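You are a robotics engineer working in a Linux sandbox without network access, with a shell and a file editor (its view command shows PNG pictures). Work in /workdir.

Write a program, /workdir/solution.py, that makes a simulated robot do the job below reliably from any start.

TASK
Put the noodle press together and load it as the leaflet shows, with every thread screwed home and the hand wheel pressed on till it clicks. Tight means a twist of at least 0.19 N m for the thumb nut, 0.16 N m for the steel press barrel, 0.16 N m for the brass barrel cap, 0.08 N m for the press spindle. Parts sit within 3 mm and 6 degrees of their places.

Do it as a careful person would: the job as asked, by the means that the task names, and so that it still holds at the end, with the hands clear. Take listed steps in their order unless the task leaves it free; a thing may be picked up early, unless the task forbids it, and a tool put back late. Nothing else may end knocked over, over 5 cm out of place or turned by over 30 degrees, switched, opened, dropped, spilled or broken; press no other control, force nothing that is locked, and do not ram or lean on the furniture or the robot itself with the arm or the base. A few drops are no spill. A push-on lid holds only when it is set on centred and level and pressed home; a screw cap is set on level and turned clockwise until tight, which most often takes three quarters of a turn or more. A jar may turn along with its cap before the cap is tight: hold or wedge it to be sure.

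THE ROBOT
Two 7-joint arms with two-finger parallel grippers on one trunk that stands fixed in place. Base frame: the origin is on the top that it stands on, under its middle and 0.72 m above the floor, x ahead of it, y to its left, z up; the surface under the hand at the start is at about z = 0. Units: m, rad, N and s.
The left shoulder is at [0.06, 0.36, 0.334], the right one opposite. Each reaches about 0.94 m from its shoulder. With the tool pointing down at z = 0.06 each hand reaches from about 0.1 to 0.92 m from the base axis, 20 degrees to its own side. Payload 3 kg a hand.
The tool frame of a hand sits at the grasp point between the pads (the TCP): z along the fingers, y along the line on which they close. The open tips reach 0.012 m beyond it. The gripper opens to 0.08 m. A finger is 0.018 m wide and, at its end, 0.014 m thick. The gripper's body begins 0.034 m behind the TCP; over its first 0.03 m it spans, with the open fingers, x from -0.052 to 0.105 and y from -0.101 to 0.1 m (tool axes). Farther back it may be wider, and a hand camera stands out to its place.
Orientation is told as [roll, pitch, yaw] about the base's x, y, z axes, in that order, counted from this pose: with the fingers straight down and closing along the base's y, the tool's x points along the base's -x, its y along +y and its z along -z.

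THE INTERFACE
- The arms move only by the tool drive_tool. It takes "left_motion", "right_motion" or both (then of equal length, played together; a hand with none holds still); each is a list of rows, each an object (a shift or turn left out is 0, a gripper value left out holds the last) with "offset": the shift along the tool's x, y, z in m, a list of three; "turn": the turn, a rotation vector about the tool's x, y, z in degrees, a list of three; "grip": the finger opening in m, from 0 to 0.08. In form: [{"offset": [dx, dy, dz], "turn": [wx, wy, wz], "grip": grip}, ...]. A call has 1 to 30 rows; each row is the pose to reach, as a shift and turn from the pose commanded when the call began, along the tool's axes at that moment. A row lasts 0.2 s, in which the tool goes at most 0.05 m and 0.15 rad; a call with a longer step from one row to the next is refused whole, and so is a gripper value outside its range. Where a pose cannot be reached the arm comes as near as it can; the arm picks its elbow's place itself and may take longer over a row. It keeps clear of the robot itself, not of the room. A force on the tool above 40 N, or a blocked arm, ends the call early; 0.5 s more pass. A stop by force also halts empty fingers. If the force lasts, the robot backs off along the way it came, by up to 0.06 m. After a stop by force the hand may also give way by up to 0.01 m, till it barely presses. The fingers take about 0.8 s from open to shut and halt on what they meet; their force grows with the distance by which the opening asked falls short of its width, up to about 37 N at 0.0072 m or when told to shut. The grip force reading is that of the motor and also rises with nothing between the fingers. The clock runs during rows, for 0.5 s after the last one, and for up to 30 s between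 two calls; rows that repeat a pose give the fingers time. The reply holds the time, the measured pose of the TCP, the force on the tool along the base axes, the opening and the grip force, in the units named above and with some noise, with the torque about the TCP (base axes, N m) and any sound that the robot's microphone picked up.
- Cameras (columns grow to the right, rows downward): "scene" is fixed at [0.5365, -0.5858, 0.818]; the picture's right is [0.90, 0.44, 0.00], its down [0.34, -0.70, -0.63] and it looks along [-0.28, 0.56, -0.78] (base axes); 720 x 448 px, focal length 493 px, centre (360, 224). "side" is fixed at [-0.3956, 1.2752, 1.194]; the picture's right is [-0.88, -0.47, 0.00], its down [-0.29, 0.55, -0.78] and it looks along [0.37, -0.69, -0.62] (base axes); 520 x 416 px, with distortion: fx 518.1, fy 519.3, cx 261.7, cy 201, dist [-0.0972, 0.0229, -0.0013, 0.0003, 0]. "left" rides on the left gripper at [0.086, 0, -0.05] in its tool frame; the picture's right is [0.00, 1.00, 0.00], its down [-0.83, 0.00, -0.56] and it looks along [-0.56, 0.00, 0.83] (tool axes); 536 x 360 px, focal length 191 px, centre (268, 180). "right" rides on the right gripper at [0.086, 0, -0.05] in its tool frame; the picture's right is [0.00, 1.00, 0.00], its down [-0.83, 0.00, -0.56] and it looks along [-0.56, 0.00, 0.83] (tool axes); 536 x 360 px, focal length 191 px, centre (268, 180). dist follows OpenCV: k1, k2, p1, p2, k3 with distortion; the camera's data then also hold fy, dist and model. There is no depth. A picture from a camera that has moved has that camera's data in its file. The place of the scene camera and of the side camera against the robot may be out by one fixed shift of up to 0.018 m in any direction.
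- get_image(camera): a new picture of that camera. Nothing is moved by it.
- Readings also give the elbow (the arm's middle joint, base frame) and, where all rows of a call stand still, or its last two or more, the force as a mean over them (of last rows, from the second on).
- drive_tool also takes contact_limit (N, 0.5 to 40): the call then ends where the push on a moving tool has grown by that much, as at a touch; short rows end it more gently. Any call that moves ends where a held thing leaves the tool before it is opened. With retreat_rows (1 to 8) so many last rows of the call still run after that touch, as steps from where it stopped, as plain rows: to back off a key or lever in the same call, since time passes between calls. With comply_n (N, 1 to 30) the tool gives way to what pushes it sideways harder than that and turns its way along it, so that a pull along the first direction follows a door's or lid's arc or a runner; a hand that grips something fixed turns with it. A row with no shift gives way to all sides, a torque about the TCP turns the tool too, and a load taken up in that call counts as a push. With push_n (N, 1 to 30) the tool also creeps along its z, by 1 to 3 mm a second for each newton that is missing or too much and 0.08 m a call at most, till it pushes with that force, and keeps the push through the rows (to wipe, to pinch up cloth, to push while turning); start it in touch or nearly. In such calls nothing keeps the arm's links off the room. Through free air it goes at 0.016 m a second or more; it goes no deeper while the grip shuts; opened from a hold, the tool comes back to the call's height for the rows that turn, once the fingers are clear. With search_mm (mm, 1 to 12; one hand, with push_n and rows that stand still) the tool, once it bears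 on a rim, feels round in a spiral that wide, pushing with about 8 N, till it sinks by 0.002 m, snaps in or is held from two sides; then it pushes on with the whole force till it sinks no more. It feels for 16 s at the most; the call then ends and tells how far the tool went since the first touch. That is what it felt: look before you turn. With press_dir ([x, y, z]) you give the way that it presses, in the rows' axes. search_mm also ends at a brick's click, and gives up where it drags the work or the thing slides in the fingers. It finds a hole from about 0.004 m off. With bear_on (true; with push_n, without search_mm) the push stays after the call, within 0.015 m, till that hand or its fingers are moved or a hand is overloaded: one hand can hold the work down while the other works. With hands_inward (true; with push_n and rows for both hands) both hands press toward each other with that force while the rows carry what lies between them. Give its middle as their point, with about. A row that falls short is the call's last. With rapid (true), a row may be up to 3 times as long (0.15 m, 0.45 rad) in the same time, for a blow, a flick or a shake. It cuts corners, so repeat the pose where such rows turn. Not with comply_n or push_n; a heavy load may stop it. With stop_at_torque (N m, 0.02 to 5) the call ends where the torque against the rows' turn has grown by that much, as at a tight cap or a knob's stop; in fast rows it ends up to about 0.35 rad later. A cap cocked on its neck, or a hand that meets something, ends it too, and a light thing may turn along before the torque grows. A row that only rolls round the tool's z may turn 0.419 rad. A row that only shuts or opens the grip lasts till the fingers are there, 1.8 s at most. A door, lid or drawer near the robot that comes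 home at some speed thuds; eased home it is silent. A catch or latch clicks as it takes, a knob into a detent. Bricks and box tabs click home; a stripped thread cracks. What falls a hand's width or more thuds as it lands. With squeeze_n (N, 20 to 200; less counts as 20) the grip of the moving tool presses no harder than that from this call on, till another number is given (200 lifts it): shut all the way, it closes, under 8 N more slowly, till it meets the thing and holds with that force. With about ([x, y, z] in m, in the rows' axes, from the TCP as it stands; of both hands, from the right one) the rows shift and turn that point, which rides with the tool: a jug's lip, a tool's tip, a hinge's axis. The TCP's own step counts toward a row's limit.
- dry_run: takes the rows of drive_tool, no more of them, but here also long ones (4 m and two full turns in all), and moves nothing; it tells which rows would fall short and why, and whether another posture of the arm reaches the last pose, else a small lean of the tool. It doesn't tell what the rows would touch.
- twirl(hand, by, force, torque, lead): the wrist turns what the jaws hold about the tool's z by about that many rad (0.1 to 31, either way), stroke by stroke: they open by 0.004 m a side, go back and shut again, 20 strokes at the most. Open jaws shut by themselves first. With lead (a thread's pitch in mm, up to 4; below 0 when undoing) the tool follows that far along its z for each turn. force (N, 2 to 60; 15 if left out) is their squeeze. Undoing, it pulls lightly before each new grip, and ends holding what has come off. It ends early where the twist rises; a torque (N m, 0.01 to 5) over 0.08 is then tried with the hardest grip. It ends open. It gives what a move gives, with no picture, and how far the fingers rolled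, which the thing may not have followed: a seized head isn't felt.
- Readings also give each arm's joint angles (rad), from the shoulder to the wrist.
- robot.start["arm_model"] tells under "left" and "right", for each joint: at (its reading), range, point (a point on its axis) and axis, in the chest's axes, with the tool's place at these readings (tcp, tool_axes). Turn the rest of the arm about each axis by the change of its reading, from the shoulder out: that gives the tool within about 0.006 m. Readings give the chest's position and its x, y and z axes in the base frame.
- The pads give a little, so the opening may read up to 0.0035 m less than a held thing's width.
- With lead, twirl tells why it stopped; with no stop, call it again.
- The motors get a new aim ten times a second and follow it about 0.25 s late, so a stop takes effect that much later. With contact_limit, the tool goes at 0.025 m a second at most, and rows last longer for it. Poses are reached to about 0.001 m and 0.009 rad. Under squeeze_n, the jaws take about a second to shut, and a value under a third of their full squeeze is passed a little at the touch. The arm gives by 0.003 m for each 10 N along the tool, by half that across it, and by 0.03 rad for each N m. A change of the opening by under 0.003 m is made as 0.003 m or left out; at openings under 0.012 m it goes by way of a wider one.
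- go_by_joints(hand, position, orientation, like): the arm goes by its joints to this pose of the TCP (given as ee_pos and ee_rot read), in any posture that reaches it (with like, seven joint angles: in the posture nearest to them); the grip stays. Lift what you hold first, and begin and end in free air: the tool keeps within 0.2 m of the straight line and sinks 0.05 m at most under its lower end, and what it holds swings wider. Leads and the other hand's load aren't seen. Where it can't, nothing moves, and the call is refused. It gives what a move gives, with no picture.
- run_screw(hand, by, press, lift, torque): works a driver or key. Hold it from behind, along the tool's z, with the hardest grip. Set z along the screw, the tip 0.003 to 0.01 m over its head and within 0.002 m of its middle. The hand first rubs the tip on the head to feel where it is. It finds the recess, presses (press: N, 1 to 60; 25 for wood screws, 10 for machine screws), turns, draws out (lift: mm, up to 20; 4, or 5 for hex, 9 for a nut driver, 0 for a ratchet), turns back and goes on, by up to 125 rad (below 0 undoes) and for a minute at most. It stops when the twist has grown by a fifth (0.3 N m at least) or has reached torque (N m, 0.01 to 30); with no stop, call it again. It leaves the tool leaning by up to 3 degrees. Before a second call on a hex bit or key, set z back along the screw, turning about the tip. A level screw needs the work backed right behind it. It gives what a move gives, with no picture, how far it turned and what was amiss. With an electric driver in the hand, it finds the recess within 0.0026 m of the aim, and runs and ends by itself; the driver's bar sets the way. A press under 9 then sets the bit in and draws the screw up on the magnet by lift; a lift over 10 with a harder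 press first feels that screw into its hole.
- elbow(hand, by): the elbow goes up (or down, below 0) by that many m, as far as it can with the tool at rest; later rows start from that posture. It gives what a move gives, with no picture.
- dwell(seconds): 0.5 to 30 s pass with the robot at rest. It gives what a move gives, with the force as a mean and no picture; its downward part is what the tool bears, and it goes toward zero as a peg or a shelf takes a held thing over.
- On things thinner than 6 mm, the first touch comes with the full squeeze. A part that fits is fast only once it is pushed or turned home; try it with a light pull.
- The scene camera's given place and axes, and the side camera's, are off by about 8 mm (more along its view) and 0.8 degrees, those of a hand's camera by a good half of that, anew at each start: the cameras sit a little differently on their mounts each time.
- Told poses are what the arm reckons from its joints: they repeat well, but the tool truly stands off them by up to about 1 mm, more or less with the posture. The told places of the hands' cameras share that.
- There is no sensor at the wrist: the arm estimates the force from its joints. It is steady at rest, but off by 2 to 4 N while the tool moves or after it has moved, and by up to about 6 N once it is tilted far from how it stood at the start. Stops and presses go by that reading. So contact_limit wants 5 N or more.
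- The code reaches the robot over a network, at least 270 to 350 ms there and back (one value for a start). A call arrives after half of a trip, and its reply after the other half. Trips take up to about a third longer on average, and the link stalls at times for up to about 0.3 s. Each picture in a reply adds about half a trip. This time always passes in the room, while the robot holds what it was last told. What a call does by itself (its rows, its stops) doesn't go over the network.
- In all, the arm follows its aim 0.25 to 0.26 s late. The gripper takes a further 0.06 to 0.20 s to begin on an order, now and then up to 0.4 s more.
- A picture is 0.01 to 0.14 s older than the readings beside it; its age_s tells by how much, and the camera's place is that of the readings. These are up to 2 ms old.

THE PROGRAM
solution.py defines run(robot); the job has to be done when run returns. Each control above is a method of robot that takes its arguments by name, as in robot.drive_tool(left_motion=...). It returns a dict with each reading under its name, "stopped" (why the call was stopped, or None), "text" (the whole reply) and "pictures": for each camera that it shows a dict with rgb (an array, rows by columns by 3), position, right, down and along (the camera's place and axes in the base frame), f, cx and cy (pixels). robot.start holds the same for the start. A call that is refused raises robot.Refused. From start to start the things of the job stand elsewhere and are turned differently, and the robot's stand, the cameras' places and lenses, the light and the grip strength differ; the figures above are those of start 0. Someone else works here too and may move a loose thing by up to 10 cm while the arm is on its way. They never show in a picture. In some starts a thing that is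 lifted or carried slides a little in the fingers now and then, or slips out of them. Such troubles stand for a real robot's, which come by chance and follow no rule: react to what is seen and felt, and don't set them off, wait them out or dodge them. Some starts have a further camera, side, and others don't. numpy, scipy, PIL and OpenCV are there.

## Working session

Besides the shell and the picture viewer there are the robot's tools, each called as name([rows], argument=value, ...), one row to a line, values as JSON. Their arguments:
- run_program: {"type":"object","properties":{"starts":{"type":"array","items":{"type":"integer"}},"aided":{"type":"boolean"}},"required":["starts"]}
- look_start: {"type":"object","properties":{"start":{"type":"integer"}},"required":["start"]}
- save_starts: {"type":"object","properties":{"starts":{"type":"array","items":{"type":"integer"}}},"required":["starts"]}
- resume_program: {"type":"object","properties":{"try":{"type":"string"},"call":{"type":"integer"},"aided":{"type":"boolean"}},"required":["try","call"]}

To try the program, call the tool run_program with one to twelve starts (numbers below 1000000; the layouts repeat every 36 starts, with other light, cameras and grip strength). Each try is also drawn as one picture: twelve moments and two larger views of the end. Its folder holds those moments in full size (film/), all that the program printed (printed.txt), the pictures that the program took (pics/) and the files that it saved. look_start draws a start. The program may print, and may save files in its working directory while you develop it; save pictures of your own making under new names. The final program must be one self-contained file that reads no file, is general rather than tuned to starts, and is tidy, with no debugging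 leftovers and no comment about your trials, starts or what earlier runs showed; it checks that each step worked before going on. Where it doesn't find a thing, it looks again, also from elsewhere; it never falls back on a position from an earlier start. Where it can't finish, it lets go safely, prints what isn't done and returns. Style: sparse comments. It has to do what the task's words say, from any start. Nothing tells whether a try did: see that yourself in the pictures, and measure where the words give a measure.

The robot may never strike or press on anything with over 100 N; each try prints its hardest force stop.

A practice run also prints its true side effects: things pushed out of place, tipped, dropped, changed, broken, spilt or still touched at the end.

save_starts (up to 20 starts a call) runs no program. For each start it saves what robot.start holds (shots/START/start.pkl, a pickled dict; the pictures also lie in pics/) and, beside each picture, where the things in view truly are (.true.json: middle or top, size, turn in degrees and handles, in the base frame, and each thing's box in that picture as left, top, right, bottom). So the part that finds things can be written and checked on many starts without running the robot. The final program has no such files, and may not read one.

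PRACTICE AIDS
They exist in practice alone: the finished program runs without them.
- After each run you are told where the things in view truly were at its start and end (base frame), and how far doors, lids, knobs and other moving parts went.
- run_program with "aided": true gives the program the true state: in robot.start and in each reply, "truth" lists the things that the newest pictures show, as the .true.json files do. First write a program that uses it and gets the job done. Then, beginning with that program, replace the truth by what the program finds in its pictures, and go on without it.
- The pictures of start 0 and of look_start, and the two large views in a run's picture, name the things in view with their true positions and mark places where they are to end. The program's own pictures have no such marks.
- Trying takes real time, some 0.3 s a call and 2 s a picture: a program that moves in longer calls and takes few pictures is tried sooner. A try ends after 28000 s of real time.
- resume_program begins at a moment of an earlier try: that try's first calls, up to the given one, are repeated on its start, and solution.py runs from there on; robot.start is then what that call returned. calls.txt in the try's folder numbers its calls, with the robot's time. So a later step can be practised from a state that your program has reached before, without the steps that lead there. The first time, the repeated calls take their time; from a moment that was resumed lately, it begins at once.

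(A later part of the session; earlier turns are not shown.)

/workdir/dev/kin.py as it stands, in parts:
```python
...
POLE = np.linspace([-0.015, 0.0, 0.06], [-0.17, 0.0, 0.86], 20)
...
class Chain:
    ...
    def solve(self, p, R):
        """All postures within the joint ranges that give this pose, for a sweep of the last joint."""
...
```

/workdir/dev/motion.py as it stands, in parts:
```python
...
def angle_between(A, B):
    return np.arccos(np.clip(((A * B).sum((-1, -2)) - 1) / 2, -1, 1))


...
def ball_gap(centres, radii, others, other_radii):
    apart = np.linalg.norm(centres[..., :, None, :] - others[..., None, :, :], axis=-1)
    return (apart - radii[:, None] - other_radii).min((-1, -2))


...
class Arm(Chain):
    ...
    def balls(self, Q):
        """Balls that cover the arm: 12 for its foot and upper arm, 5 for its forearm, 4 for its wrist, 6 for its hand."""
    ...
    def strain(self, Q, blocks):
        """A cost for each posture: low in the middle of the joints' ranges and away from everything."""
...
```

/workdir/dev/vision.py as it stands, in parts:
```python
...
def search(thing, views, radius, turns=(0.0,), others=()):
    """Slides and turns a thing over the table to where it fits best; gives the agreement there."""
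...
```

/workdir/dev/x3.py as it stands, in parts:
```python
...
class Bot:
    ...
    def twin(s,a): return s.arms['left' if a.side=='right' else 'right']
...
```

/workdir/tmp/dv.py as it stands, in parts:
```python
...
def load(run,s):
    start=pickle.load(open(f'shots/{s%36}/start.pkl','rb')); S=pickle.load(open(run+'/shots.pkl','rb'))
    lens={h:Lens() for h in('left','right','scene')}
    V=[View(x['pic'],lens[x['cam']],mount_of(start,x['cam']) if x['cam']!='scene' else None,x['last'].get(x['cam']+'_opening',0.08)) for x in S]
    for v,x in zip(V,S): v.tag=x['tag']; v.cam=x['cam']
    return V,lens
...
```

```bash
cd /workdir; cat > tmp/r1.py <<'EOF'
exec(open('/workdir/tmp/dv.py').read())
import re,collections
class B: pass
st=pickle.load(open('runs/012_start36/start.pkl','rb'))
b=B(); b.robot=B(); b.robot.start=st; b.last=st; b.arms=[Arm(b,h) for h in('left','right')]
rows=[]
for s in range(36,48):
    for d in pickle.load(open(f'runs/012_start{s}/dry.pkl','rb')):
        a=b.arms[d['side']=='right']; t=d['text']; ok='every row is in reach' in t
        m=re.search(r'row (\d+): ([^;]*);',t); why=m.group(2) if m else ('ok' if ok else t[:60])
        last=not ok and re.search(r'\b%d \('%len(d['poses']),t) is not None
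        p,R=d['poses'][-1]; Q=a.solve(p,R); Q=Q[(abs(Q[:,2])<1.3)&(abs(Q[:,4])<1.45)]
        c=a.strain(Q,[]); q=Q[c.argmin()]
        C,r=a.balls(q); O,ro=a.twin.balls(d['twin'])
        own=ball_gap(C[:,17:],r[17:],C[:,:12],r[:12])[0]
        tw=ball_gap(C[:,10:],r[10:],O[0],ro)[0]; pole=ball_gap(C[:,10:],r[10:],POLE,np.full(20,.03))[0]
        D=np.linalg.norm(C[0,10:,None]-O[0],axis=-1)-r[10:,None]-ro; i,j=np.unravel_index(D.argmin(),D.shape)
        D2=np.linalg.norm(C[0,17:,None]-C[0,:12],axis=-1)-r[17:,None]-r[:12]; i2,j2=np.unravel_index(D2.argmin(),D2.shape)
        rows.append(dict(own=d['own'],ok=ok,why=why,last=last,cost=d['cost'],g=(own,tw,pole),q=q,pair=(i+10,j),pair2=(i2+17,j2),text=t,r=np.linalg.norm((p-a.shoulder)[:2]),z=p[2],tilt=np.arccos(-R[2,2])))
print(collections.Counter((r['own'],r['why'],r['last']) for r in rows))
print('twin side')
for lo in np.arange(0,0.12,0.01):
    S=[r for r in rows if not r['own'] and lo<=r['g'][1]<lo+.01]
    print('%.2f'%lo,len(S),dict(collections.Counter(r['why'] for r in S)), dict(collections.Counter((int(r['pair'][0]),int(r['pair'][1]),r['ok']) for r in S)) if lo<.06 else '')
print('own side')
for lo in np.arange(0,0.14,0.01):
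    S=[r for r in rows if r['own'] and lo<=r['g'][0]<lo+.01]
    print('%.2f'%lo,len(S),dict(collections.Counter(r['why'] for r in S)))
print('own by cost')
for lo in np.arange(0,8,.5):
    S=[r for r in rows if r['own'] and lo<=r['cost']<lo+.5]
    print('%.2f'%lo,len(S),dict(collections.Counter(r['why'] for r in S)))
print('pole')
for lo in np.arange(0,0.12,0.01):
    S=[r for r in rows if lo<=r['g'][2]<lo+.01]
    print('%.2f'%lo,len(S),dict(collections.Counter(r['why'] for r in S)))
pickle.dump(rows,open('tmp/dryrows.pkl','wb'))
EOF
python3 tmp/r1.py
```

```text
Counter({(True, 'ok', False): 261, (False, 'ok', False): 225, (False, "the arm would meet the robot's body", True): 90, (False, 'joint 7 at its end (1 is at the shoulder)', True): 59, (False, 'the arm would meet the other arm', True): 24, (True, "the arm would meet the robot's body", True): 17, (False, 'joint 2, 7 at its end (1 is at the shoulder)', True): 16, (False, 'joint 7 at its end (1 is at the shoulder)', False): 12, (True, "the arm would meet the robot's body", False): 5, (False, 'the arm would meet the other arm', False): 2, (True, 'joint 7 at its end (1 is at the shoulder)', True): 2, (True, 'joint 2, 4 at its end (1 is at the shoulder)', True): 1, (True, 'joint 4 at its end (1 is at the shoulder)', True): 1, (True, 'joint 1, 7 at its end (1 is at the shoulder)', False): 1, (False, 'the arm is stretched', False): 1, (True, 'joint 2, 4 at its end (1 is at the shoulder)', False): 1, (False, 'joint 1, 7 at its end (1 is at the shoulder)', True): 1, (False, "the arm would meet the robot's body", False): 1})
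twin side
0.00 5 {"the arm would meet the robot's body": 3, 'the arm would meet the other arm': 1, 'joint 7 at its end (1 is at the shoulder)': 1} {(19, 8, False): 1, (23, 0, False): 1, (21, 5, False): 1, (21, 0, False): 2}
0.01 23 {'the arm would meet the other arm': 7, "the arm would meet the robot's body": 10, 'joint 7 at its end (1 is at the shoulder)': 4, 'ok': 2} {(19, 8, False): 4, (23, 0, False): 4, (18, 8, False): 3, (25, 1, False): 1, (21, 1, False): 2, (19, 8, True): 2, (24, 1, False): 1, (24, 5, False): 1, (24, 8, False): 1, (21, 0, False): 1, (24, 0, False): 2, (23, 1, False): 1}
0.02 25 {'the arm would meet the other arm': 3, 'ok': 7, "the arm would meet the robot's body": 11, 'joint 7 at its end (1 is at the shoulder)': 4} {(19, 8, False): 5, (24, 3, True): 1, (24, 5, False): 2, (21, 0, False): 3, (23, 0, True): 1, (17, 8, False): 1, (24, 1, False): 2, (25, 0, False): 1, (18, 8, True): 2, (24, 8, True): 1, (24, 1, True): 1, (24, 2, True): 1, (23, 1, False): 1, (23, 7, False): 1, (18, 1, False): 1, (21, 1, False): 1}
0.03 29 {"the arm would meet the robot's body": 6, 'ok': 13, 'joint 7 at its end (1 is at the shoulder)': 4, 'the arm would meet the other arm': 4, 'joint 2, 7 at its end (1 is at the shoulder)': 2} {(24, 5, False): 2, (19, 8, True): 4, (24, 1, True): 2, (24, 1, False): 2, (20, 8, True): 1, (21, 0, False): 4, (18, 8, True): 4, (19, 8, False): 2, (16, 8, False): 2, (17, 8, False): 1, (23, 1, False): 1, (23, 0, True): 2, (21, 8, False): 1, (17, 2, False): 1}
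0.04 57 {'ok': 29, 'the arm would meet the other arm': 7, "the arm would meet the robot's body": 10, 'joint 7 at its end (1 is at the shoulder)': 8, 'joint 2, 7 at its end (1 is at the shoulder)': 3} {(24, 1, True): 3, (23, 0, True): 7, (18, 8, True): 10, (17, 8, False): 2, (21, 1, False): 3, (24, 0, True): 1, (19, 8, False): 6, (18, 8, False): 7, (19, 8, True): 2, (21, 8, False): 2, (21, 0, False): 2, (23, 8, True): 3, (16, 8, False): 2, (23, 1, True): 1, (23, 8, False): 1, (21, 0, True): 1, (26, 0, False): 1, (17, 1, False): 1, (24, 8, True): 1, (18, 3, False): 1}
0.05 34 {'ok': 20, 'the arm would meet the other arm': 2, 'joint 7 at its end (1 is at the shoulder)': 8, 'joint 2, 7 at its end (1 is at the shoulder)': 2, "the arm would meet the robot's body": 2} {(20, 8, True): 1, (16, 8, False): 3, (23, 0, True): 1, (18, 8, True): 8, (24, 8, True): 1, (18, 8, False): 3, (24, 1, True): 2, (21, 8, False): 1, (21, 0, True): 1, (19, 8, False): 3, (19, 8, True): 3, (25, 0, False): 1, (21, 1, True): 1, (21, 1, False): 1, (19, 2, False): 1, (18, 3, True): 1, (18, 2, True): 1, (18, 1, False): 1}
0.06 51 {"the arm would meet the robot's body": 13, 'joint 7 at its end (1 is at the shoulder)': 12, 'ok': 23, 'the arm is stretched': 1, 'joint 2, 7 at its end (1 is at the shoulder)': 2} 
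0.07 34 {'the arm would meet the other arm': 2, 'ok': 18, 'joint 7 at its end (1 is at the shoulder)': 5, "the arm would meet the robot's body": 8, 'joint 2, 7 at its end (1 is at the shoulder)': 1} 
0.08 36 {"the arm would meet the robot's body": 9, 'joint 7 at its end (1 is at the shoulder)': 5, 'ok': 21, 'joint 2, 7 at its end (1 is at the shoulder)': 1} 
0.09 29 {'joint 7 at its end (1 is at the shoulder)': 5, 'ok': 19, "the arm would meet the robot's body": 5} 
0.10 25 {'ok': 11, 'joint 7 at its end (1 is at the shoulder)': 5, 'joint 2, 7 at its end (1 is at the shoulder)': 1, "the arm would meet the robot's body": 8} 
0.11 20 {'ok': 15, "the arm would meet the robot's body": 3, 'joint 7 at its end (1 is at the shoulder)': 2} 
own side
0.00 2 {'ok': 2}
0.01 1 {'ok': 1}
0.02 4 {'joint 4 at its end (1 is at the shoulder)': 1, 'ok': 3}
0.03 8 {'ok': 7, "the arm would meet the robot's body": 1}
0.04 17 {'joint 2, 4 at its end (1 is at the shoulder)': 1, 'ok': 13, "the arm would meet the robot's body": 3}
0.05 17 {'ok': 15, "the arm would meet the robot's body": 2}
0.06 19 {'ok': 18, 'joint 2, 4 at its end (1 is at the shoulder)': 1}
0.07 18 {'ok': 13, "the arm would meet the robot's body": 4, 'joint 7 at its end (1 is at the shoulder)': 1}
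0.08 22 {'ok': 21, "the arm would meet the robot's body": 1}
0.09 28 {'ok': 27, 'joint 7 at its end (1 is at the shoulder)': 1}
0.10 33 {'ok': 29, 'joint 1, 7 at its end (1 is at the shoulder)': 1, "the arm would meet the robot's body": 3}
0.11 39 {'ok': 36, "the arm would meet the robot's body": 3}
0.12 13 {'ok': 12, "the arm would meet the robot's body": 1}
0.13 12 {'ok': 10, "the arm would meet the robot's body": 2}
0.14 20 {'ok': 20}
own by cost
0.00 50 {'ok': 49, "the arm would meet the robot's body": 1}
0.50 53 {'ok': 52, "the arm would meet the robot's body": 1}
1.00 53 {'ok': 47, 'joint 1, 7 at its end (1 is at the shoulder)': 1, "the arm would meet the robot's body": 5}
1.50 46 {'ok': 43, 'joint 4 at its end (1 is at the shoulder)': 1, "the arm would meet the robot's body": 2}
2.00 25 {'ok': 18, "the arm would meet the robot's body": 6, 'joint 7 at its end (1 is at the shoulder)': 1}
2.50 19 {'ok': 18, "the arm would meet the robot's body": 1}
3.00 16 {"the arm would meet the robot's body": 3, 'ok': 11, 'joint 2, 4 at its end (1 is at the shoulder)': 1, 'joint 7 at its end (1 is at the shoulder)': 1}
3.50 14 {'joint 2, 4 at its end (1 is at the shoulder)': 1, 'ok': 13}
4.00 1 {'ok': 1}
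4.50 5 {"the arm would meet the robot's body": 2, 'ok': 3}
5.00 4 {"the arm would meet the robot's body": 1, 'ok': 3}
5.50 2 {'ok': 2}
6.00 0 {}
6.50 1 {'ok': 1}
7.00 0 {}
7.50 0 {}
pole
0.00 6 {'ok': 1, "the arm would meet the robot's body": 2, 'the arm would meet the other arm': 2, 'joint 1, 7 at its end (1 is at the shoulder)': 1}
0.01 19 {"the arm would meet the robot's body": 9, 'joint 7 at its end (1 is at the shoulder)': 3, 'ok': 6, 'the arm would meet the other arm': 1}
0.02 27 {'joint 7 at its end (1 is at the shoulder)': 4, 'the arm would meet the other arm': 2, 'ok': 9, "the arm would meet the robot's body": 12}
0.03 22 {'joint 7 at its end (1 is at the shoulder)': 2, 'ok': 12, "the arm would meet the robot's body": 7, 'the arm would meet the other arm': 1}
0.04 26 {"the arm would meet the robot's body": 10, 'ok': 12, 'joint 7 at its end (1 is at the shoulder)': 3, 'the arm would meet the other arm': 1}
0.05 26 {'joint 7 at its end (1 is at the shoulder)': 6, 'ok': 13, "the arm would meet the robot's body": 6, 'the arm would meet the other arm': 1}
0.06 10 {'ok': 5, "the arm would meet the robot's body": 4, 'joint 7 at its end (1 is at the shoulder)': 1}
0.07 21 {'joint 7 at its end (1 is at the shoulder)': 3, 'ok': 12, 'the arm is stretched': 1, 'the arm would meet the other arm': 2, "the arm would meet the robot's body": 2, 'joint 2, 7 at its end (1 is at the shoulder)': 1}
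0.08 18 {'ok': 7, "the arm would meet the robot's body": 4, 'joint 7 at its end (1 is at the shoulder)': 5, 'the arm would meet the other arm': 2}
0.09 21 {'ok': 8, 'joint 7 at its end (1 is at the shoulder)': 7, "the arm would meet the robot's body": 5, 'the arm would meet the other arm': 1}
0.10 18 {'the arm would meet the other arm': 3, 'ok': 12, "the arm would meet the robot's body": 2, 'joint 7 at its end (1 is at the shoulder)': 1}
0.11 25 {'the arm would meet the other arm': 1, "the arm would meet the robot's body": 6, 'ok': 13, 'joint 7 at its end (1 is at the shoulder)': 4, 'joint 2, 7 at its end (1 is at the shoulder)': 1}
```

```bash
cd /workdir; cat > tmp/r2.py <<'EOF'
exec(open('/workdir/tmp/r1.py').read().split('rows=[]')[0])
n=0
for s in range(36,48):
    for d in pickle.load(open(f'runs/012_start{s}/dry.pkl','rb')):
        a=b.arms[d['side']=='right']; t=d['text']
        if 'every row' in t: continue
        m=re.search(r'row ([\d, ]+) \(row (\d+): ([^;]*);',t); k=int(m.group(2))-1; p,R=d['poses'][k]
        if ('joint 7' in t or 'body' in t) and n<70:
            n+=1; Q=a.solve(p,R); Q=Q[(abs(Q[:,2])<1.3)&(abs(Q[:,4])<1.45)]
            if not len(Q): print('noQ'); continue
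            c=a.strain(Q,[]); q=Q[c.argmin()]
            print(d['side'][0],d['own'],m.group(3)[:9] if 'joint' in t else 'body     ',k+1,len(d['poses']),'p',p,'q',q,'goal q1 q7',d['q'][[0,6]],re.search(r'short by [^;]*',t).group(0)[8:],'OTHER' if 'another posture' in t else '')
EOF
python3 tmp/r2.py
```

```text
l False body      28 29 p [ 0.11 -0.11  0.07] q [ 1.54  0.41  0.07  2.3  -0.83  0.86 -0.55] goal q1 q7 [ 1.73 -0.6 ]  0.029 m and 0.07 rad 
l False joint 7 a 18 30 p [0.51 0.11 0.14] q [ 0.46  0.19  0.    2.53 -0.4   0.11 -2.25] goal q1 q7 [ 1.05 -3.25]  0.005 m and 0.593 rad OTHER
l False joint 7 a 26 30 p [ 0.24 -0.04  0.1 ] q [ 1.01  0.15  0.11  2.6  -1.02  0.37 -1.1 ] goal q1 q7 [ 1.21 -1.15]  0.007 m and 1.204 rad OTHER
l False joint 7 a 21 30 p [ 0.63 -0.12  0.18] q [ 0.97  0.62 -0.29  1.84 -0.02  0.11 -2.3 ] goal q1 q7 [ 1.48 -2.85]  0.011 m and 0.855 rad OTHER
l False body      29 30 p [ 0.1  -0.1   0.11] q [ 1.53  0.19 -0.01  2.5  -0.62  0.53 -1.05] goal q1 q7 [ 1.53 -1.05]  0.015 m and 2.601 rad OTHER
l True body      21 30 p [0.32 0.22 0.19] q [ 0.46 -0.41  0.07  2.87 -0.05  0.9  -2.6 ] goal q1 q7 [ 1.8 -2.9]  0.002 m and 0.803 rad OTHER
l True body      28 30 p [0.33 0.38 0.24] q [-0.63 -0.94  0.66  2.99  0.6   1.07  1.65] goal q1 q7 [ 0.99 -3.5 ]  0.011 m and 0.122 rad OTHER
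r False joint 7 a 24 30 p [0.52 0.14 0.12] q [ 1.35  0.65 -0.52  2.02  0.01  0.13 -2.2 ] goal q1 q7 [ 1.66 -2.45]  0.011 m and 0.908 rad OTHER
r False joint 7 a 19 30 p [ 0.46 -0.04  0.19] q [ 0.59  0.05  0.01  2.59 -0.52  0.08 -2.  ] goal q1 q7 [ 1.66 -2.8 ]  0.007 m and 0.716 rad OTHER
r False joint 7 a 22 30 p [0.39 0.04 0.12] q [ 0.92  0.24 -0.02  2.41 -0.88  0.44 -1.4 ] goal q1 q7 [ 0.93 -1.55]  0.006 m and 1.117 rad OTHER
r True body      22 30 p [ 0.37 -0.36  0.12] q [-0.08 -0.15  0.14  2.89 -0.3   0.59 -2.85] goal q1 q7 [ 0.8 -3.4]  0.001 m and 0.367 rad OTHER
r False body      30 30 p [0.04 0.13 0.03] q [ 0.72  0.66  0.76  2.33 -1.    0.52 -0.7 ] goal q1 q7 [ 0.52 -0.75]  0.022 m and 0.0 rad 
r False body      20 30 p [0.32 0.05 0.24] q [ 1.55  0.05 -0.55  2.23  0.09  1.08 -2.3 ] goal q1 q7 [ 1.6  -2.85]  0.014 m and 1.326 rad OTHER
r False joint 7 a 24 30 p [0.39 0.04 0.14] q [ 0.78  0.2   0.02  2.45 -1.16  0.2  -1.3 ] goal q1 q7 [ 2.29 -2.45]  0.007 m and 0.785 rad OTHER
l False joint 7 a 22 30 p [ 0.62 -0.12  0.2 ] q [ 0.71  0.75  0.03  1.3  -0.12  1.08 -2.4 ] goal q1 q7 [ 1.19 -3.  ]  0.008 m and 1.222 rad OTHER
l False body      22 30 p [ 0.48 -0.04  0.17] q [ 0.75  0.4   0.02  1.91 -0.01  1.05 -2.35] goal q1 q7 [ 1.24 -2.9 ]  0.013 m and 1.187 rad OTHER
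l False body      22 30 p [0.45 0.03 0.13] q [ 0.79  0.23 -0.07  2.35 -0.04  0.55 -2.4 ] goal q1 q7 [ 1.26 -3.  ]  0.005 m and 1.012 rad OTHER
l False joint 7 a 20 30 p [ 0.68 -0.13  0.22] q [ 0.69  0.66 -0.03  1.59 -0.07  0.37 -2.5 ] goal q1 q7 [ 1.12 -3.25]  0.012 m and 0.925 rad OTHER
l False body      23 30 p [ 0.3  -0.1   0.11] q [ 1.08  0.3   0.03  2.31 -0.24  0.56 -1.8 ] goal q1 q7 [ 1.23 -2.  ]  0.009 m and 1.501 rad 
l False joint 7 a 19 30 p [0.6  0.05 0.14] q [ 0.58  0.44 -0.05  2.02 -0.24  0.57 -2.45] goal q1 q7 [ 0.78 -3.25]  0.006 m and 0.803 rad 
l False body      26 30 p [ 0.42 -0.14  0.11] q [ 0.99  0.47 -0.04  2.1  -0.43  0.42 -1.8 ] goal q1 q7 [ 1.6  -2.25]  0.008 m and 1.257 rad OTHER
r False joint 7 a 22 30 p [0.31 0.01 0.1 ] q [ 0.9   0.16  0.    2.65 -0.7   0.17 -1.55] goal q1 q7 [ 2.23 -2.3 ]  0.01 m and 1.047 rad 
r False body      25 30 p [0.46 0.21 0.15] q [ 1.01  0.58 -0.03  1.77 -0.39  0.64 -1.8 ] goal q1 q7 [ 1.29 -2.  ]  0.009 m and 1.431 rad OTHER
r False body      18 30 p [ 0.45 -0.12  0.08] q [ 0.6   0.32  0.01  2.4  -0.52  0.64 -2.15] goal q1 q7 [ 0.28 -2.85]  0.004 m and 0.96 rad 
r False body      23 30 p [0.52 0.09 0.12] q [ 0.85  0.58 -0.03  1.8  -0.22  0.82 -2.15] goal q1 q7 [ 0.74 -2.35]  0.007 m and 1.257 rad OTHER
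r False body      29 30 p [0.13 0.19 0.08] q [ 1.4   0.5  -0.01  2.06  0.36  0.79  0.7 ] goal q1 q7 [1.29 0.75]  0.032 m and 0.017 rad 
r False joint 7 a 23 30 p [0.54 0.07 0.2 ] q [ 0.72  0.44  0.03  1.81 -0.13  0.89 -2.3 ] goal q1 q7 [ 1.04 -2.75]  0.007 m and 1.134 rad OTHER
r False body      26 30 p [0.39 0.06 0.11] q [ 0.95  0.33 -0.04  2.27 -0.03  0.54 -2.2 ] goal q1 q7 [ 1.11 -2.4 ]  0.007 m and 1.239 rad OTHER
l False joint 7 a 22 30 p [0.44 0.   0.15] q [ 1.17  0.21 -0.4   2.59 -0.02 -0.08 -2.3 ] goal q1 q7 [ 1.7  -2.95]  0.003 m and 0.698 rad OTHER
l False joint 7 a 19 30 p [0.68 0.01 0.19] q [ 0.57  0.55 -0.04  1.73 -0.23  0.62 -2.4 ] goal q1 q7 [ 0.76 -3.35]  0.01 m and 0.942 rad OTHER
l False body      20 30 p [0.51 0.03 0.19] q [ 0.74  0.22 -0.09  2.18 -0.12  0.73 -2.5 ] goal q1 q7 [ 1.22 -3.35]  0.008 m and 0.855 rad OTHER
l False joint 7 a 20 30 p [ 0.69 -0.06  0.17] q [ 0.6   0.68 -0.01  1.61 -0.26  0.53 -2.4 ] goal q1 q7 [ 0.94 -3.25]  0.005 m and 0.925 rad OTHER
l False body      20 30 p [0.41 0.04 0.15] q [ 0.72  0.11  0.02  2.49 -0.14  0.53 -2.25] goal q1 q7 [ 1.42 -3.05]  0.004 m and 1.065 rad OTHER
l False joint 7 a 20 30 p [0.49 0.   0.15] q [ 0.88  0.25 -0.18  2.45 -0.05  0.03 -2.35] goal q1 q7 [ 1.44 -3.15]  0.003 m and 0.75 rad OTHER
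l False body      24 30 p [ 0.03 -0.12  0.4 ] q [ 0.64  0.14  1.21  1.8  -0.42  1.82 -0.5 ] goal q1 q7 [ 1.12 -0.25]  0.007 m and 0.017 rad 
l False body      25 30 p [ 0.25 -0.12  0.34] q [ 1.15 -0.16  0.17  2.32 -0.67  0.89 -1.45] goal q1 q7 [ 1.91 -1.25]  0.008 m and 1.484 rad OTHER
l False body      30 30 p [ 0.21 -0.31  0.03] q [1.23 0.84 0.06 1.67 0.94 0.67 1.1 ] goal q1 q7 [1.26 1.15]  0.029 m and 0.0 rad 
r False body      19 30 p [ 0.41 -0.06  0.33] q [ 0.75 -0.25 -0.04  2.36 -0.01  1.03 -2.45] goal q1 q7 [ 1.09 -2.9 ]  0.007 m and 0.995 rad OTHER
r False joint 7 a 21 30 p [0.51 0.04 0.14] q [ 0.82  0.38 -0.1   2.32 -0.03  0.02 -2.55] goal q1 q7 [ 1.25 -3.15]  0.007 m and 0.576 rad OTHER
r False joint 7 a 21 30 p [ 0.6  -0.01  0.27] q [ 0.62  0.35 -0.02  1.76 -0.09  1.04 -2.5 ] goal q1 q7 [ 1.09 -3.25]  0.005 m and 0.977 rad OTHER
r False joint 7 a 18 30 p [ 0.6  -0.1   0.14] q [ 0.47  0.37 -0.01  2.16 -0.27  0.47 -2.4 ] goal q1 q7 [ 0.5 -3.3]  0.006 m and 0.768 rad 
r False joint 7 a 20 30 p [ 0.53 -0.01  0.16] q [ 0.62  0.28  0.02  2.25 -0.15  0.41 -2.35] goal q1 q7 [ 1.25 -3.2 ]  0.005 m and 0.89 rad OTHER
l False joint 7 a 23 30 p [ 0.55 -0.2   0.2 ] q [ 0.89  0.63  0.    1.56 -0.3   0.77 -2.05] goal q1 q7 [ 1.19 -2.35]  0.008 m and 1.326 rad OTHER
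l True body      25 25 p [0.05 0.1  0.1 ] q [ 1.57 -0.19 -0.01  3.01  0.52  0.53  0.55] goal q1 q7 [1.34 0.6 ]  0.029 m and 0.0 rad 
l False joint 7 a 27 30 p [ 0.32 -0.12  0.16] q [ 0.97  0.22  0.17  2.32 -1.14  0.61 -1.05] goal q1 q7 [ 1.33 -1.1 ]  0.007 m and 1.187 rad OTHER
l False joint 7 a 19 30 p [0.65 0.09 0.15] q [ 0.47  0.46 -0.03  1.99 -0.19  0.48 -2.5 ] goal q1 q7 [ 0.44 -3.25]  0.008 m and 0.768 rad OTHER
l False joint 7 a 20 30 p [0.55 0.1  0.15] q [ 0.32  0.25  0.16  2.47 -0.   -0.01 -2.75] goal q1 q7 [ 0.46 -3.35]  0.004 m and 0.401 rad OTHER
l False body      25 30 p [ 0.38 -0.28  0.1 ] q [ 1.12  0.81  0.    1.45 -0.11  0.9  -2.  ] goal q1 q7 [ 1.05 -2.  ]  0.021 m and 1.606 rad OTHER
l False joint 7 a 22 30 p [ 0.55 -0.1   0.15] q [ 0.84  0.51 -0.06  1.91 -0.24  0.51 -2.15] goal q1 q7 [ 1.27 -2.6 ]  0.015 m and 1.082 rad OTHER
l False joint 7 a 20 30 p [ 0.69 -0.12  0.26] q [ 0.67  0.62 -0.01  1.52 -0.14  0.55 -2.45] goal q1 q7 [ 0.96 -3.2 ]  0.007 m and 1.012 rad OTHER
l False body      29 30 p [ 0.19 -0.36  0.11] q [1.24 0.81 0.03 1.53 1.07 0.87 1.1 ] goal q1 q7 [1.24 1.1 ]  0.009 m and 0.017 rad 
r True body      22 30 p [ 0.36 -0.24  0.11] q [ 0.24 -0.07  0.16  2.83 -0.17  0.61 -2.55] goal q1 q7 [-0.04 -3.25]  0.002 m and 0.785 rad OTHER
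r False body      17 30 p [ 0.49 -0.2   0.13] q [ 0.35  0.14  0.07  2.48 -0.51  0.66 -2.3 ] goal q1 q7 [ 0.51 -3.45]  0.006 m and 0.768 rad 
r False body      23 30 p [0.38 0.09 0.19] q [ 0.96  0.16 -0.01  2.36 -0.4   0.42 -2.  ] goal q1 q7 [ 1.38 -2.35]  0.011 m and 1.012 rad OTHER
r False joint 7 a 23 30 p [0.55 0.14 0.15] q [ 1.12  0.59 -0.32  1.97  0.    0.14 -2.4 ] goal q1 q7 [ 1.48 -2.8 ]  0.01 m and 0.803 rad OTHER
r True body      28 30 p [ 0.29 -0.38  0.23] q [ 0.11 -0.74 -0.16  2.96 -0.19  1.21 -3.25] goal q1 q7 [ 0.74 -2.9 ]  0.008 m and 0.087 rad OTHER
r False body      19 30 p [ 0.4  -0.04  0.33] q [ 0.79 -0.25 -0.03  2.36 -0.01  1.03 -2.45] goal q1 q7 [ 1.54 -2.85]  0.006 m and 0.977 rad 
r False body      26 30 p [0.18 0.08 0.07] q [ 1.36  0.3  -0.04  2.45 -0.2   0.55 -1.65] goal q1 q7 [ 0.32 -1.2 ]  0.011 m and 1.78 rad OTHER
r True body      20 30 p [ 0.39 -0.24  0.26] q [ 0.36 -0.53  0.    2.79 -0.03  0.88 -2.85] goal q1 q7 [ 1.75 -3.2 ]  0.003 m and 0.559 rad OTHER
l False body      28 30 p [ 0.22 -0.23  0.1 ] q [ 1.28  0.53  0.03  1.99 -0.03  0.63  0.4 ] goal q1 q7 [1.31 0.4 ]  0.006 m and 0.0 rad 
l False joint 7 a 26 30 p [ 0.4  -0.29  0.11] q [ 1.14  0.84 -0.06  1.37 -0.02  0.94 -2.05] goal q1 q7 [ 1.09 -2.05]  0.01 m and 1.641 rad OTHER
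l False body      19 30 p [0.43 0.1  0.15] q [ 0.31  0.05  0.31  2.55 -0.15  0.55 -2.4 ] goal q1 q7 [ 1.25 -3.35]  0.007 m and 0.89 rad OTHER
l False joint 7 a 20 30 p [ 0.62 -0.02  0.19] q [ 0.62  0.43 -0.03  2.06 -0.1   0.18 -2.55] goal q1 q7 [ 0.84 -3.15]  0.008 m and 0.663 rad 
l False body      30 30 p [ 0.03 -0.1   0.03] q [ 1.5   0.5  -0.07  2.33  1.23  0.9   0.4 ] goal q1 q7 [1.5 0.5]  0.036 m and 0.0 rad 
l False joint 7 a 20 30 p [ 0.69 -0.07  0.24] q [ 0.61  0.67  0.01  1.37 -0.11  0.91 -2.55] goal q1 q7 [ 1.1  -3.45]  0.013 m and 1.047 rad OTHER
l False body      28 30 p [ 0.17 -0.07  0.07] q [ 1.72  0.37 -0.18  2.39 -1.    0.88 -0.5 ] goal q1 q7 [ 1.53 -0.45]  0.004 m and 0.017 rad 
l False body      21 30 p [ 0.25 -0.07  0.17] q [ 1.16  0.16 -0.01  2.29  0.05  0.96 -2.05] goal q1 q7 [ 0.77 -2.1 ]  0.009 m and 1.606 rad OTHER
l False joint 7 a 25 30 p [ 0.43 -0.26  0.18] q [ 1.07  0.7  -0.03  1.43 -0.05  1.01 -2.1 ] goal q1 q7 [ 1.1 -2.2]  0.011 m and 1.518 rad OTHER
l False joint 7 a 26 30 p [ 0.47 -0.31  0.12] q [ 1.04  1.05 -0.    0.98 -0.04  1.11 -2.05] goal q1 q7 [ 1.21 -2.2 ]  0.011 m and 1.745 rad OTHER
r False body      29 30 p [0.31 0.23 0.23] q [ 1.01  0.45  0.1   1.7   0.25  1.14 -2.15] goal q1 q7 [ 1.01 -2.15]  0.011 m and 1.71 rad OTHER
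```

```bash
cd /workdir; cat > tmp/r3.py <<'EOF'
exec(open('/workdir/tmp/r1.py').read().split('rows=[]')[0])
out=[]
for s in range(36,48):
    for d in pickle.load(open(f'runs/012_start{s}/dry.pkl','rb')):
        a=b.arms[d['side']=='right']; t=d['text']; R0=d['poses'][0][1]
        if max(angle_between(R0,R) for p,R in d['poses'])>2.85: continue
        ok='every row' in t; why='ok'; k=len(d['poses'])-1; short=0
        if not ok:
            m=re.search(r'row ([\d, ]+) \(row (\d+): ([^;]*);',t); k=int(m.group(2))-1; why=m.group(3)[-12:]; short=float(re.search(r'short by ([\d.]+)',t).group(1))
        p,R=d['poses'][k]; Q=a.solve(p,R); Q=Q[(abs(Q[:,2])<1.3)&(abs(Q[:,4])<1.45)]
        c=a.strain(Q,[]); q=Q[c.argmin()]
        C,r=a.balls(q); O,ro=a.twin.balls(d['twin'])
        D=np.linalg.norm(C[0,10:,None]-O[0],axis=-1)-r[10:,None]-ro
        foot=D[:,:8].min(); sh=D[:,8:].min()
        Dp=np.linalg.norm(C[0,10:,None]-POLE,axis=-1)-r[10:,None]-.03
        D2=np.linalg.norm(C[0,17:,None]-C[0,:12],axis=-1)-r[17:,None]-r[:12]
        out.append((why,foot,sh,Dp.min(),D2[:,:8].min(),D2[:,8:].min(),short,q,p,Dp.min(1).argmin()+10,k==len(d['poses'])-1))
print(len(out),collections.Counter(o[0] for o in out))
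for o in sorted(out,key=lambda o:(o[0],min(o[1:6]))):
    if o[0]!='ok' or min(o[1:6])<0.032: print('%-13s'%o[0],'twinfoot %3.0f twinsh %3.0f pole %3.0f ownfoot %3.0f ownsh %3.0f short %3.0f'%tuple(1000*x for x in o[1:7]),o[7],o[8],o[9],o[10])
EOF
python3 tmp/r3.py
```

```text
513 Counter({'ok': 468, "robot's body": 23, 'he other arm': 22})
he other arm  twinfoot  32 twinsh  10 pole  34 ownfoot 329 ownsh 307 short  33 [ 1.85  0.28 -0.37  2.26 -0.34  0.64  1.8 ] [0.13 0.18 0.15] 18 False
he other arm  twinfoot 104 twinsh  11 pole 106 ownfoot 314 ownsh 319 short  32 [ 1.48  0.25 -0.08  2.13  0.03  1.37  0.  ] [ 0.13 -0.07  0.18] 23 True
he other arm  twinfoot  52 twinsh  11 pole  93 ownfoot 361 ownsh 327 short   9 [ 1.42  0.3  -0.01  2.19  0.    0.65  1.65] [0.15 0.19 0.15] 18 False
he other arm  twinfoot  91 twinsh  16 pole 106 ownfoot 291 ownsh 264 short  28 [ 1.37 -0.1   0.08  2.37  0.83  0.6   1.7 ] [ 0.09 -0.19  0.31] 16 False
he other arm  twinfoot 113 twinsh  17 pole  97 ownfoot 327 ownsh 329 short  22 [ 1.41  0.14  0.09  2.16 -0.46  1.47 -0.5 ] [ 0.18 -0.06  0.24] 23 False
he other arm  twinfoot  91 twinsh  19 pole 105 ownfoot 360 ownsh 324 short  14 [ 1.53  0.23 -0.08  2.21 -0.31  0.87 -0.8 ] [ 0.16 -0.15  0.17] 15 False
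he other arm  twinfoot  56 twinsh  20 pole 126 ownfoot 341 ownsh 309 short  15 [ 1.42  0.16 -0.03  2.29  0.02  0.69  1.1 ] [ 0.15 -0.16  0.18] 15 False
he other arm  twinfoot 106 twinsh  20 pole  78 ownfoot 351 ownsh 318 short   8 [ 1.36  0.2   0.07  2.2  -0.34  1.03 -0.6 ] [0.17 0.12 0.18] 18 False
he other arm  twinfoot  98 twinsh  20 pole  77 ownfoot 367 ownsh 323 short   9 [ 1.5   0.1  -0.05  2.22  0.02  0.83 -0.2 ] [0.12 0.18 0.23] 18 False
he other arm  twinfoot  75 twinsh  21 pole  92 ownfoot 351 ownsh 312 short  29 [1.27 0.09 0.13 2.27 0.09 0.92 0.6 ] [0.13 0.13 0.21] 18 False
he other arm  twinfoot  21 twinsh  44 pole 128 ownfoot 477 ownsh 385 short  26 [1.26 0.76 0.02 1.5  0.23 1.44 0.35] [ 0.18 -0.22  0.11] 12 False
he other arm  twinfoot 101 twinsh  22 pole 110 ownfoot 329 ownsh 288 short  41 [ 1.43 -0.13 -0.01  2.28  0.68  0.93  1.35] [ 0.07 -0.17  0.34] 21 False
he other arm  twinfoot  27 twinsh  28 pole 189 ownfoot 434 ownsh 379 short  37 [ 0.48  1.39  1.24  1.46 -0.78  1.84  0.8 ] [0.16 0.17 0.08] 24 False
he other arm  twinfoot  37 twinsh  31 pole 261 ownfoot 483 ownsh 373 short  17 [ 0.48  1.25  1.21  1.46 -1.2   1.26  0.7 ] [0.26 0.32 0.11] 18 False
he other arm  twinfoot  39 twinsh  38 pole 142 ownfoot 493 ownsh 379 short  47 [1.2  0.72 0.1  1.48 0.68 0.86 1.45] [ 0.21 -0.37  0.18] 12 True
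he other arm  twinfoot  73 twinsh  40 pole 166 ownfoot 526 ownsh 389 short  25 [ 1.01  0.79  0.4   1.43 -0.34  0.99 -1.1 ] [ 0.24 -0.34  0.15] 12 False
he other arm  twinfoot  57 twinsh  41 pole 117 ownfoot 450 ownsh 368 short  29 [1.29 0.81 0.03 1.6  0.9  0.31 1.75] [ 0.27 -0.37  0.1 ] 12 False
he other arm  twinfoot  83 twinsh  47 pole 113 ownfoot 579 ownsh 401 short  30 [ 1.28  0.97  0.01  1.03 -0.01  1.14  1.85] [ 0.28 -0.39  0.15] 12 False
he other arm  twinfoot  89 twinsh  51 pole 152 ownfoot 484 ownsh 393 short  21 [ 1.09  0.88  0.28  1.34 -0.58  1.7  -0.35] [ 0.31 -0.18  0.11] 12 False
he other arm  twinfoot  75 twinsh  53 pole 127 ownfoot 528 ownsh 389 short  40 [ 1.28  0.74 -0.03  1.43  0.01  0.97  2.  ] [ 0.28 -0.33  0.16] 12 False
he other arm  twinfoot  62 twinsh  58 pole 173 ownfoot 574 ownsh 401 short  29 [ 0.88  1.16  0.79  1.05 -0.87  0.91  0.3 ] [ 0.27 -0.44  0.15] 12 False
he other arm  twinfoot 116 twinsh  61 pole 111 ownfoot 571 ownsh 400 short   7 [ 1.31  1.   -0.12  0.76 -0.23  1.88 -0.6 ] [ 0.34 -0.27  0.24] 12 False
ok            twinfoot 621 twinsh 547 pole 278 ownfoot  60 ownsh   6 short   0 [-0.01 -0.39 -1.29  3.01 -1.02  0.45 -2.65] [ 0.22 -0.59  0.1 ] 11 True
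ok            twinfoot 618 twinsh 550 pole 268 ownfoot  44 ownsh   9 short   0 [-0.03 -0.64 -0.71  3.01 -0.61  1.54  0.  ] [ 0.13 -0.49  0.18] 11 True
ok            twinfoot  63 twinsh 119 pole  12 ownfoot 262 ownsh 260 short   0 [ 1.2   0.55  0.34  2.27 -1.35  0.33  1.8 ] [0.03 0.16 0.03] 18 True
ok            twinfoot 270 twinsh 230 pole  12 ownfoot  82 ownsh 170 short   0 [1.25 0.29 0.18 2.79 0.4  0.84 0.1 ] [ 0.04 -0.15  0.03] 23 True
ok            twinfoot 298 twinsh 244 pole  12 ownfoot  95 ownsh  82 short   0 [ 1.72  0.06 -0.25  2.92  0.62  0.74  0.15] [0.04 0.14 0.06] 23 True
ok            twinfoot 225 twinsh 251 pole  13 ownfoot  98 ownsh 127 short   0 [ 1.54  0.29 -0.    2.95 -0.01 -0.1   1.45] [0.07 0.06 0.02] 24 True
ok            twinfoot 302 twinsh 241 pole  15 ownfoot 108 ownsh 111 short   0 [ 1.5  -0.12 -0.07  3.   -0.03  0.26  0.  ] [ 0.1  -0.05  0.1 ] 23 True
ok            twinfoot  73 twinsh  15 pole  71 ownfoot 401 ownsh 348 short   0 [ 1.77  0.59 -0.51  2.01 -0.05  0.61  1.6 ] [0.26 0.21 0.1 ] 12 True
ok            twinfoot 290 twinsh 253 pole  18 ownfoot 103 ownsh 130 short   0 [ 1.4   0.29  0.    2.94  0.   -0.09 -0.15] [ 0.11 -0.06  0.02] 23 True
ok            twinfoot 101 twinsh  20 pole 104 ownfoot 337 ownsh 316 short   0 [ 1.36  0.34  0.02  2.25 -0.18  0.84 -0.3 ] [ 0.17 -0.11  0.1 ] 23 True
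ok            twinfoot 551 twinsh 418 pole 219 ownfoot  74 ownsh  20 short   0 [-1.65 -0.49  1.19  3.01  0.85  0.83 -3.4 ] [0.24 0.5  0.1 ] 11 True
ok            twinfoot  67 twinsh  79 pole  21 ownfoot 261 ownsh 217 short   0 [ 0.55  0.8   0.94  2.3  -1.19  0.67  1.8 ] [0.04 0.13 0.03] 18 True
ok            twinfoot  91 twinsh  22 pole  78 ownfoot 328 ownsh 343 short   0 [1.16 0.5  0.21 2.06 0.27 1.33 0.35] [0.09 0.08 0.1 ] 24 True
ok            twinfoot  66 twinsh  62 pole  24 ownfoot 293 ownsh 292 short   0 [ 1.56  0.47  0.    2.37 -0.01  0.31  0.7 ] [ 0.06 -0.14  0.03] 24 True
ok            twinfoot  24 twinsh  50 pole 127 ownfoot 593 ownsh 401 short   0 [1.16 1.1  0.2  0.85 0.63 1.37 1.25] [0.17 0.41 0.18] 12 True
ok            twinfoot 183 twinsh 117 pole  25 ownfoot 247 ownsh 228 short   0 [ 1.45 -0.08  0.13  2.61  0.02  0.61  0.1 ] [ 0.06 -0.07  0.18] 23 True
ok            twinfoot 290 twinsh 281 pole  25 ownfoot  79 ownsh  85 short   0 [ 1.57  0.19 -0.13  2.9   0.91  0.65  0.05] [0.05 0.14 0.03] 23 True
ok            twinfoot 120 twinsh  78 pole  25 ownfoot 258 ownsh 240 short   0 [ 1.38 -0.05  0.07  2.58  0.01  0.61  1.1 ] [0.11 0.08 0.18] 18 True
ok            twinfoot 555 twinsh 471 pole 205 ownfoot  25 ownsh  51 short   0 [-1.38 -0.48 -0.05  3.   -0.03  1.42  0.  ] [ 0.08 -0.49  0.18] 12 True
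ok            twinfoot  80 twinsh  40 pole  25 ownfoot 293 ownsh 275 short   0 [ 1.57  0.08 -0.01  2.45  0.54  0.5   1.7 ] [0.06 0.15 0.18] 18 True
ok            twinfoot  51 twinsh  84 pole  26 ownfoot 292 ownsh 294 short   0 [ 1.56  0.51  0.01  2.36 -0.01  0.27 -1.2 ] [ 0.06 -0.14  0.02] 23 True
ok            twinfoot  59 twinsh  27 pole 161 ownfoot 457 ownsh 366 short   0 [1.18 0.58 0.02 1.68 0.63 1.43 0.7 ] [ 0.17 -0.22  0.18] 12 True
ok            twinfoot 610 twinsh 536 pole 280 ownfoot  27 ownsh 100 short   0 [-1.19 -0.12 -0.05  3.01 -0.02  1.06  0.  ] [ 0.1  -0.49  0.1 ] 11 True
ok            twinfoot  27 twinsh  63 pole 118 ownfoot 562 ownsh 400 short   0 [ 1.23  1.15 -0.01  0.97  0.58  1.32  0.95] [ 0.22 -0.36  0.06] 12 True
ok            twinfoot  28 twinsh  56 pole 138 ownfoot 381 ownsh 342 short   0 [1.29 0.52 0.04 2.   0.49 0.62 1.35] [ 0.18 -0.24  0.1 ] 12 True
ok            twinfoot 324 twinsh 261 pole  28 ownfoot  94 ownsh  75 short   0 [ 1.61 -0.51 -0.02  3.01 -0.58  1.08 -0.6 ] [ 0.13 -0.13  0.18] 19 True
ok            twinfoot 103 twinsh  29 pole  70 ownfoot 314 ownsh 337 short   0 [1.32 0.46 0.04 2.11 0.37 1.32 0.3 ] [0.09 0.07 0.1 ] 24 True
ok            twinfoot  30 twinsh  60 pole 123 ownfoot 486 ownsh 399 short   0 [ 1.23  1.11 -0.02  1.15  0.35  1.62  0.35] [0.2  0.23 0.02] 12 True
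ok            twinfoot  83 twinsh  90 pole  30 ownfoot 244 ownsh 222 short   0 [ 0.94  0.48  0.44  2.43 -0.66  0.33  1.6 ] [0.1  0.11 0.03] 18 True
ok            twinfoot 126 twinsh  81 pole  32 ownfoot 257 ownsh 246 short   0 [ 1.1   0.48  0.3   2.38 -0.71  0.61 -0.3 ] [0.14 0.07 0.02] 18 True
ok            twinfoot 590 twinsh 520 pole 212 ownfoot  54 ownsh  32 short   0 [-0.4  -0.76 -0.9   3.01 -0.95  1.64 -0.15] [ 0.03 -0.55  0.18] 11 True
robot's body  twinfoot 282 twinsh 245 pole   6 ownfoot  86 ownsh  72 short  29 [ 1.57 -0.19 -0.01  3.01  0.52  0.53  0.55] [0.05 0.1  0.1 ] 23 True
robot's body  twinfoot 130 twinsh  86 pole   8 ownfoot 210 ownsh 174 short   4 [ 1.84 -0.08 -0.25  2.64  0.54  0.49 -1.55] [ 0.04 -0.08  0.18] 23 True
robot's body  twinfoot 255 twinsh 208 pole  14 ownfoot 118 ownsh 194 short  16 [1.34 0.3  0.03 2.75 0.22 0.69 0.05] [ 0.09 -0.11  0.02] 23 True
robot's body  twinfoot  22 twinsh  14 pole 186 ownfoot 434 ownsh 361 short  15 [ 0.79  0.74  0.61  1.86 -0.16  0.75  1.35] [0.16 0.25 0.08] 18 False
robot's body  twinfoot  15 twinsh  17 pole 121 ownfoot 386 ownsh 342 short  32 [ 1.4   0.5  -0.01  2.06  0.36  0.79  0.7 ] [0.13 0.19 0.08] 12 False
robot's body  twinfoot 113 twinsh  55 pole  15 ownfoot 316 ownsh 301 short  19 [ 1.51  0.27  0.16  2.33 -0.24  0.85 -0.25] [ 0.03 -0.1   0.11] 16 False
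robot's body  twinfoot  15 twinsh  48 pole  77 ownfoot 385 ownsh 343 short  19 [ 1.58  0.67 -0.22  1.91  0.79  0.47  1.75] [ 0.2  -0.28  0.07] 12 False
robot's body  twinfoot  27 twinsh  17 pole  75 ownfoot 338 ownsh 333 short  35 [ 1.46  0.49 -0.03  2.15  1.05  0.98  0.6 ] [0.03 0.16 0.08] 21 False
robot's body  twinfoot  31 twinsh  19 pole  51 ownfoot 325 ownsh 308 short  52 [ 1.59  0.37 -0.02  2.29 -0.04  0.49  1.2 ] [ 0.07 -0.17  0.09] 16 False
robot's body  twinfoot  21 twinsh  52 pole  92 ownfoot 314 ownsh 305 short  12 [1.42 0.47 0.05 2.2  0.66 0.35 1.55] [ 0.12 -0.21  0.08] 15 False
robot's body  twinfoot  25 twinsh  75 pole 130 ownfoot 423 ownsh 362 short  29 [1.23 0.84 0.06 1.67 0.94 0.67 1.1 ] [ 0.21 -0.31  0.03] 12 True
robot's body  twinfoot  77 twinsh  57 pole  26 ownfoot 294 ownsh 307 short  29 [ 1.54  0.41  0.07  2.3  -0.83  0.86 -0.55] [ 0.11 -0.11  0.07] 23 False
robot's body  twinfoot  85 twinsh 139 pole  27 ownfoot 245 ownsh 262 short  36 [ 1.5   0.5  -0.07  2.33  1.23  0.9   0.4 ] [ 0.03 -0.1   0.03] 21 True
robot's body  twinfoot  28 twinsh  29 pole  67 ownfoot 344 ownsh 324 short  12 [ 1.5   0.45  0.04  2.21  0.66  0.4  -1.65] [0.08 0.21 0.08] 15 False
robot's body  twinfoot  29 twinsh  32 pole 222 ownfoot 493 ownsh 380 short  30 [ 0.73  1.05  0.74  1.43 -0.79  0.97  1.75] [0.26 0.33 0.06] 12 True
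robot's body  twinfoot  30 twinsh  60 pole 129 ownfoot 463 ownsh 370 short   9 [1.24 0.81 0.03 1.53 1.07 0.87 1.1 ] [ 0.19 -0.36  0.11] 12 False
robot's body  twinfoot 159 twinsh  47 pole  31 ownfoot 396 ownsh 321 short   7 [ 0.64  0.14  1.21  1.8  -0.42  1.82 -0.5 ] [ 0.03 -0.12  0.4 ] 16 False
robot's body  twinfoot  32 twinsh  34 pole 237 ownfoot 463 ownsh 369 short  14 [ 0.56  1.06  0.93  1.59 -0.85  0.73 -0.35] [0.22 0.35 0.11] 18 False
robot's body  twinfoot  34 twinsh  48 pole  39 ownfoot 284 ownsh 283 short  13 [ 1.57  0.42  0.02  2.29  0.73  0.42 -1.9 ] [ 0.05 -0.17  0.07] 16 False
robot's body  twinfoot  74 twinsh  66 pole  35 ownfoot 311 ownsh 267 short  33 [ 0.92  0.37  0.72  2.35 -0.48  0.55  1.7 ] [ 0.   -0.14  0.11] 21 False
robot's body  twinfoot 412 twinsh 333 pole 213 ownfoot  56 ownsh  36 short  15 [ 2.   -1.47 -1.22  3.02 -1.27  2.11 -0.1 ] [0.24 0.26 0.18] 19 True
robot's body  twinfoot  39 twinsh  36 pole 140 ownfoot 405 ownsh 349 short   6 [ 1.28  0.53  0.03  1.99 -0.03  0.63  0.4 ] [ 0.22 -0.23  0.1 ] 12 False
robot's body  twinfoot  37 twinsh  49 pole 214 ownfoot 477 ownsh 384 short  30 [0.76 1.17 0.71 1.53 0.43 0.16 1.6 ] [0.24 0.39 0.03] 12 True
```

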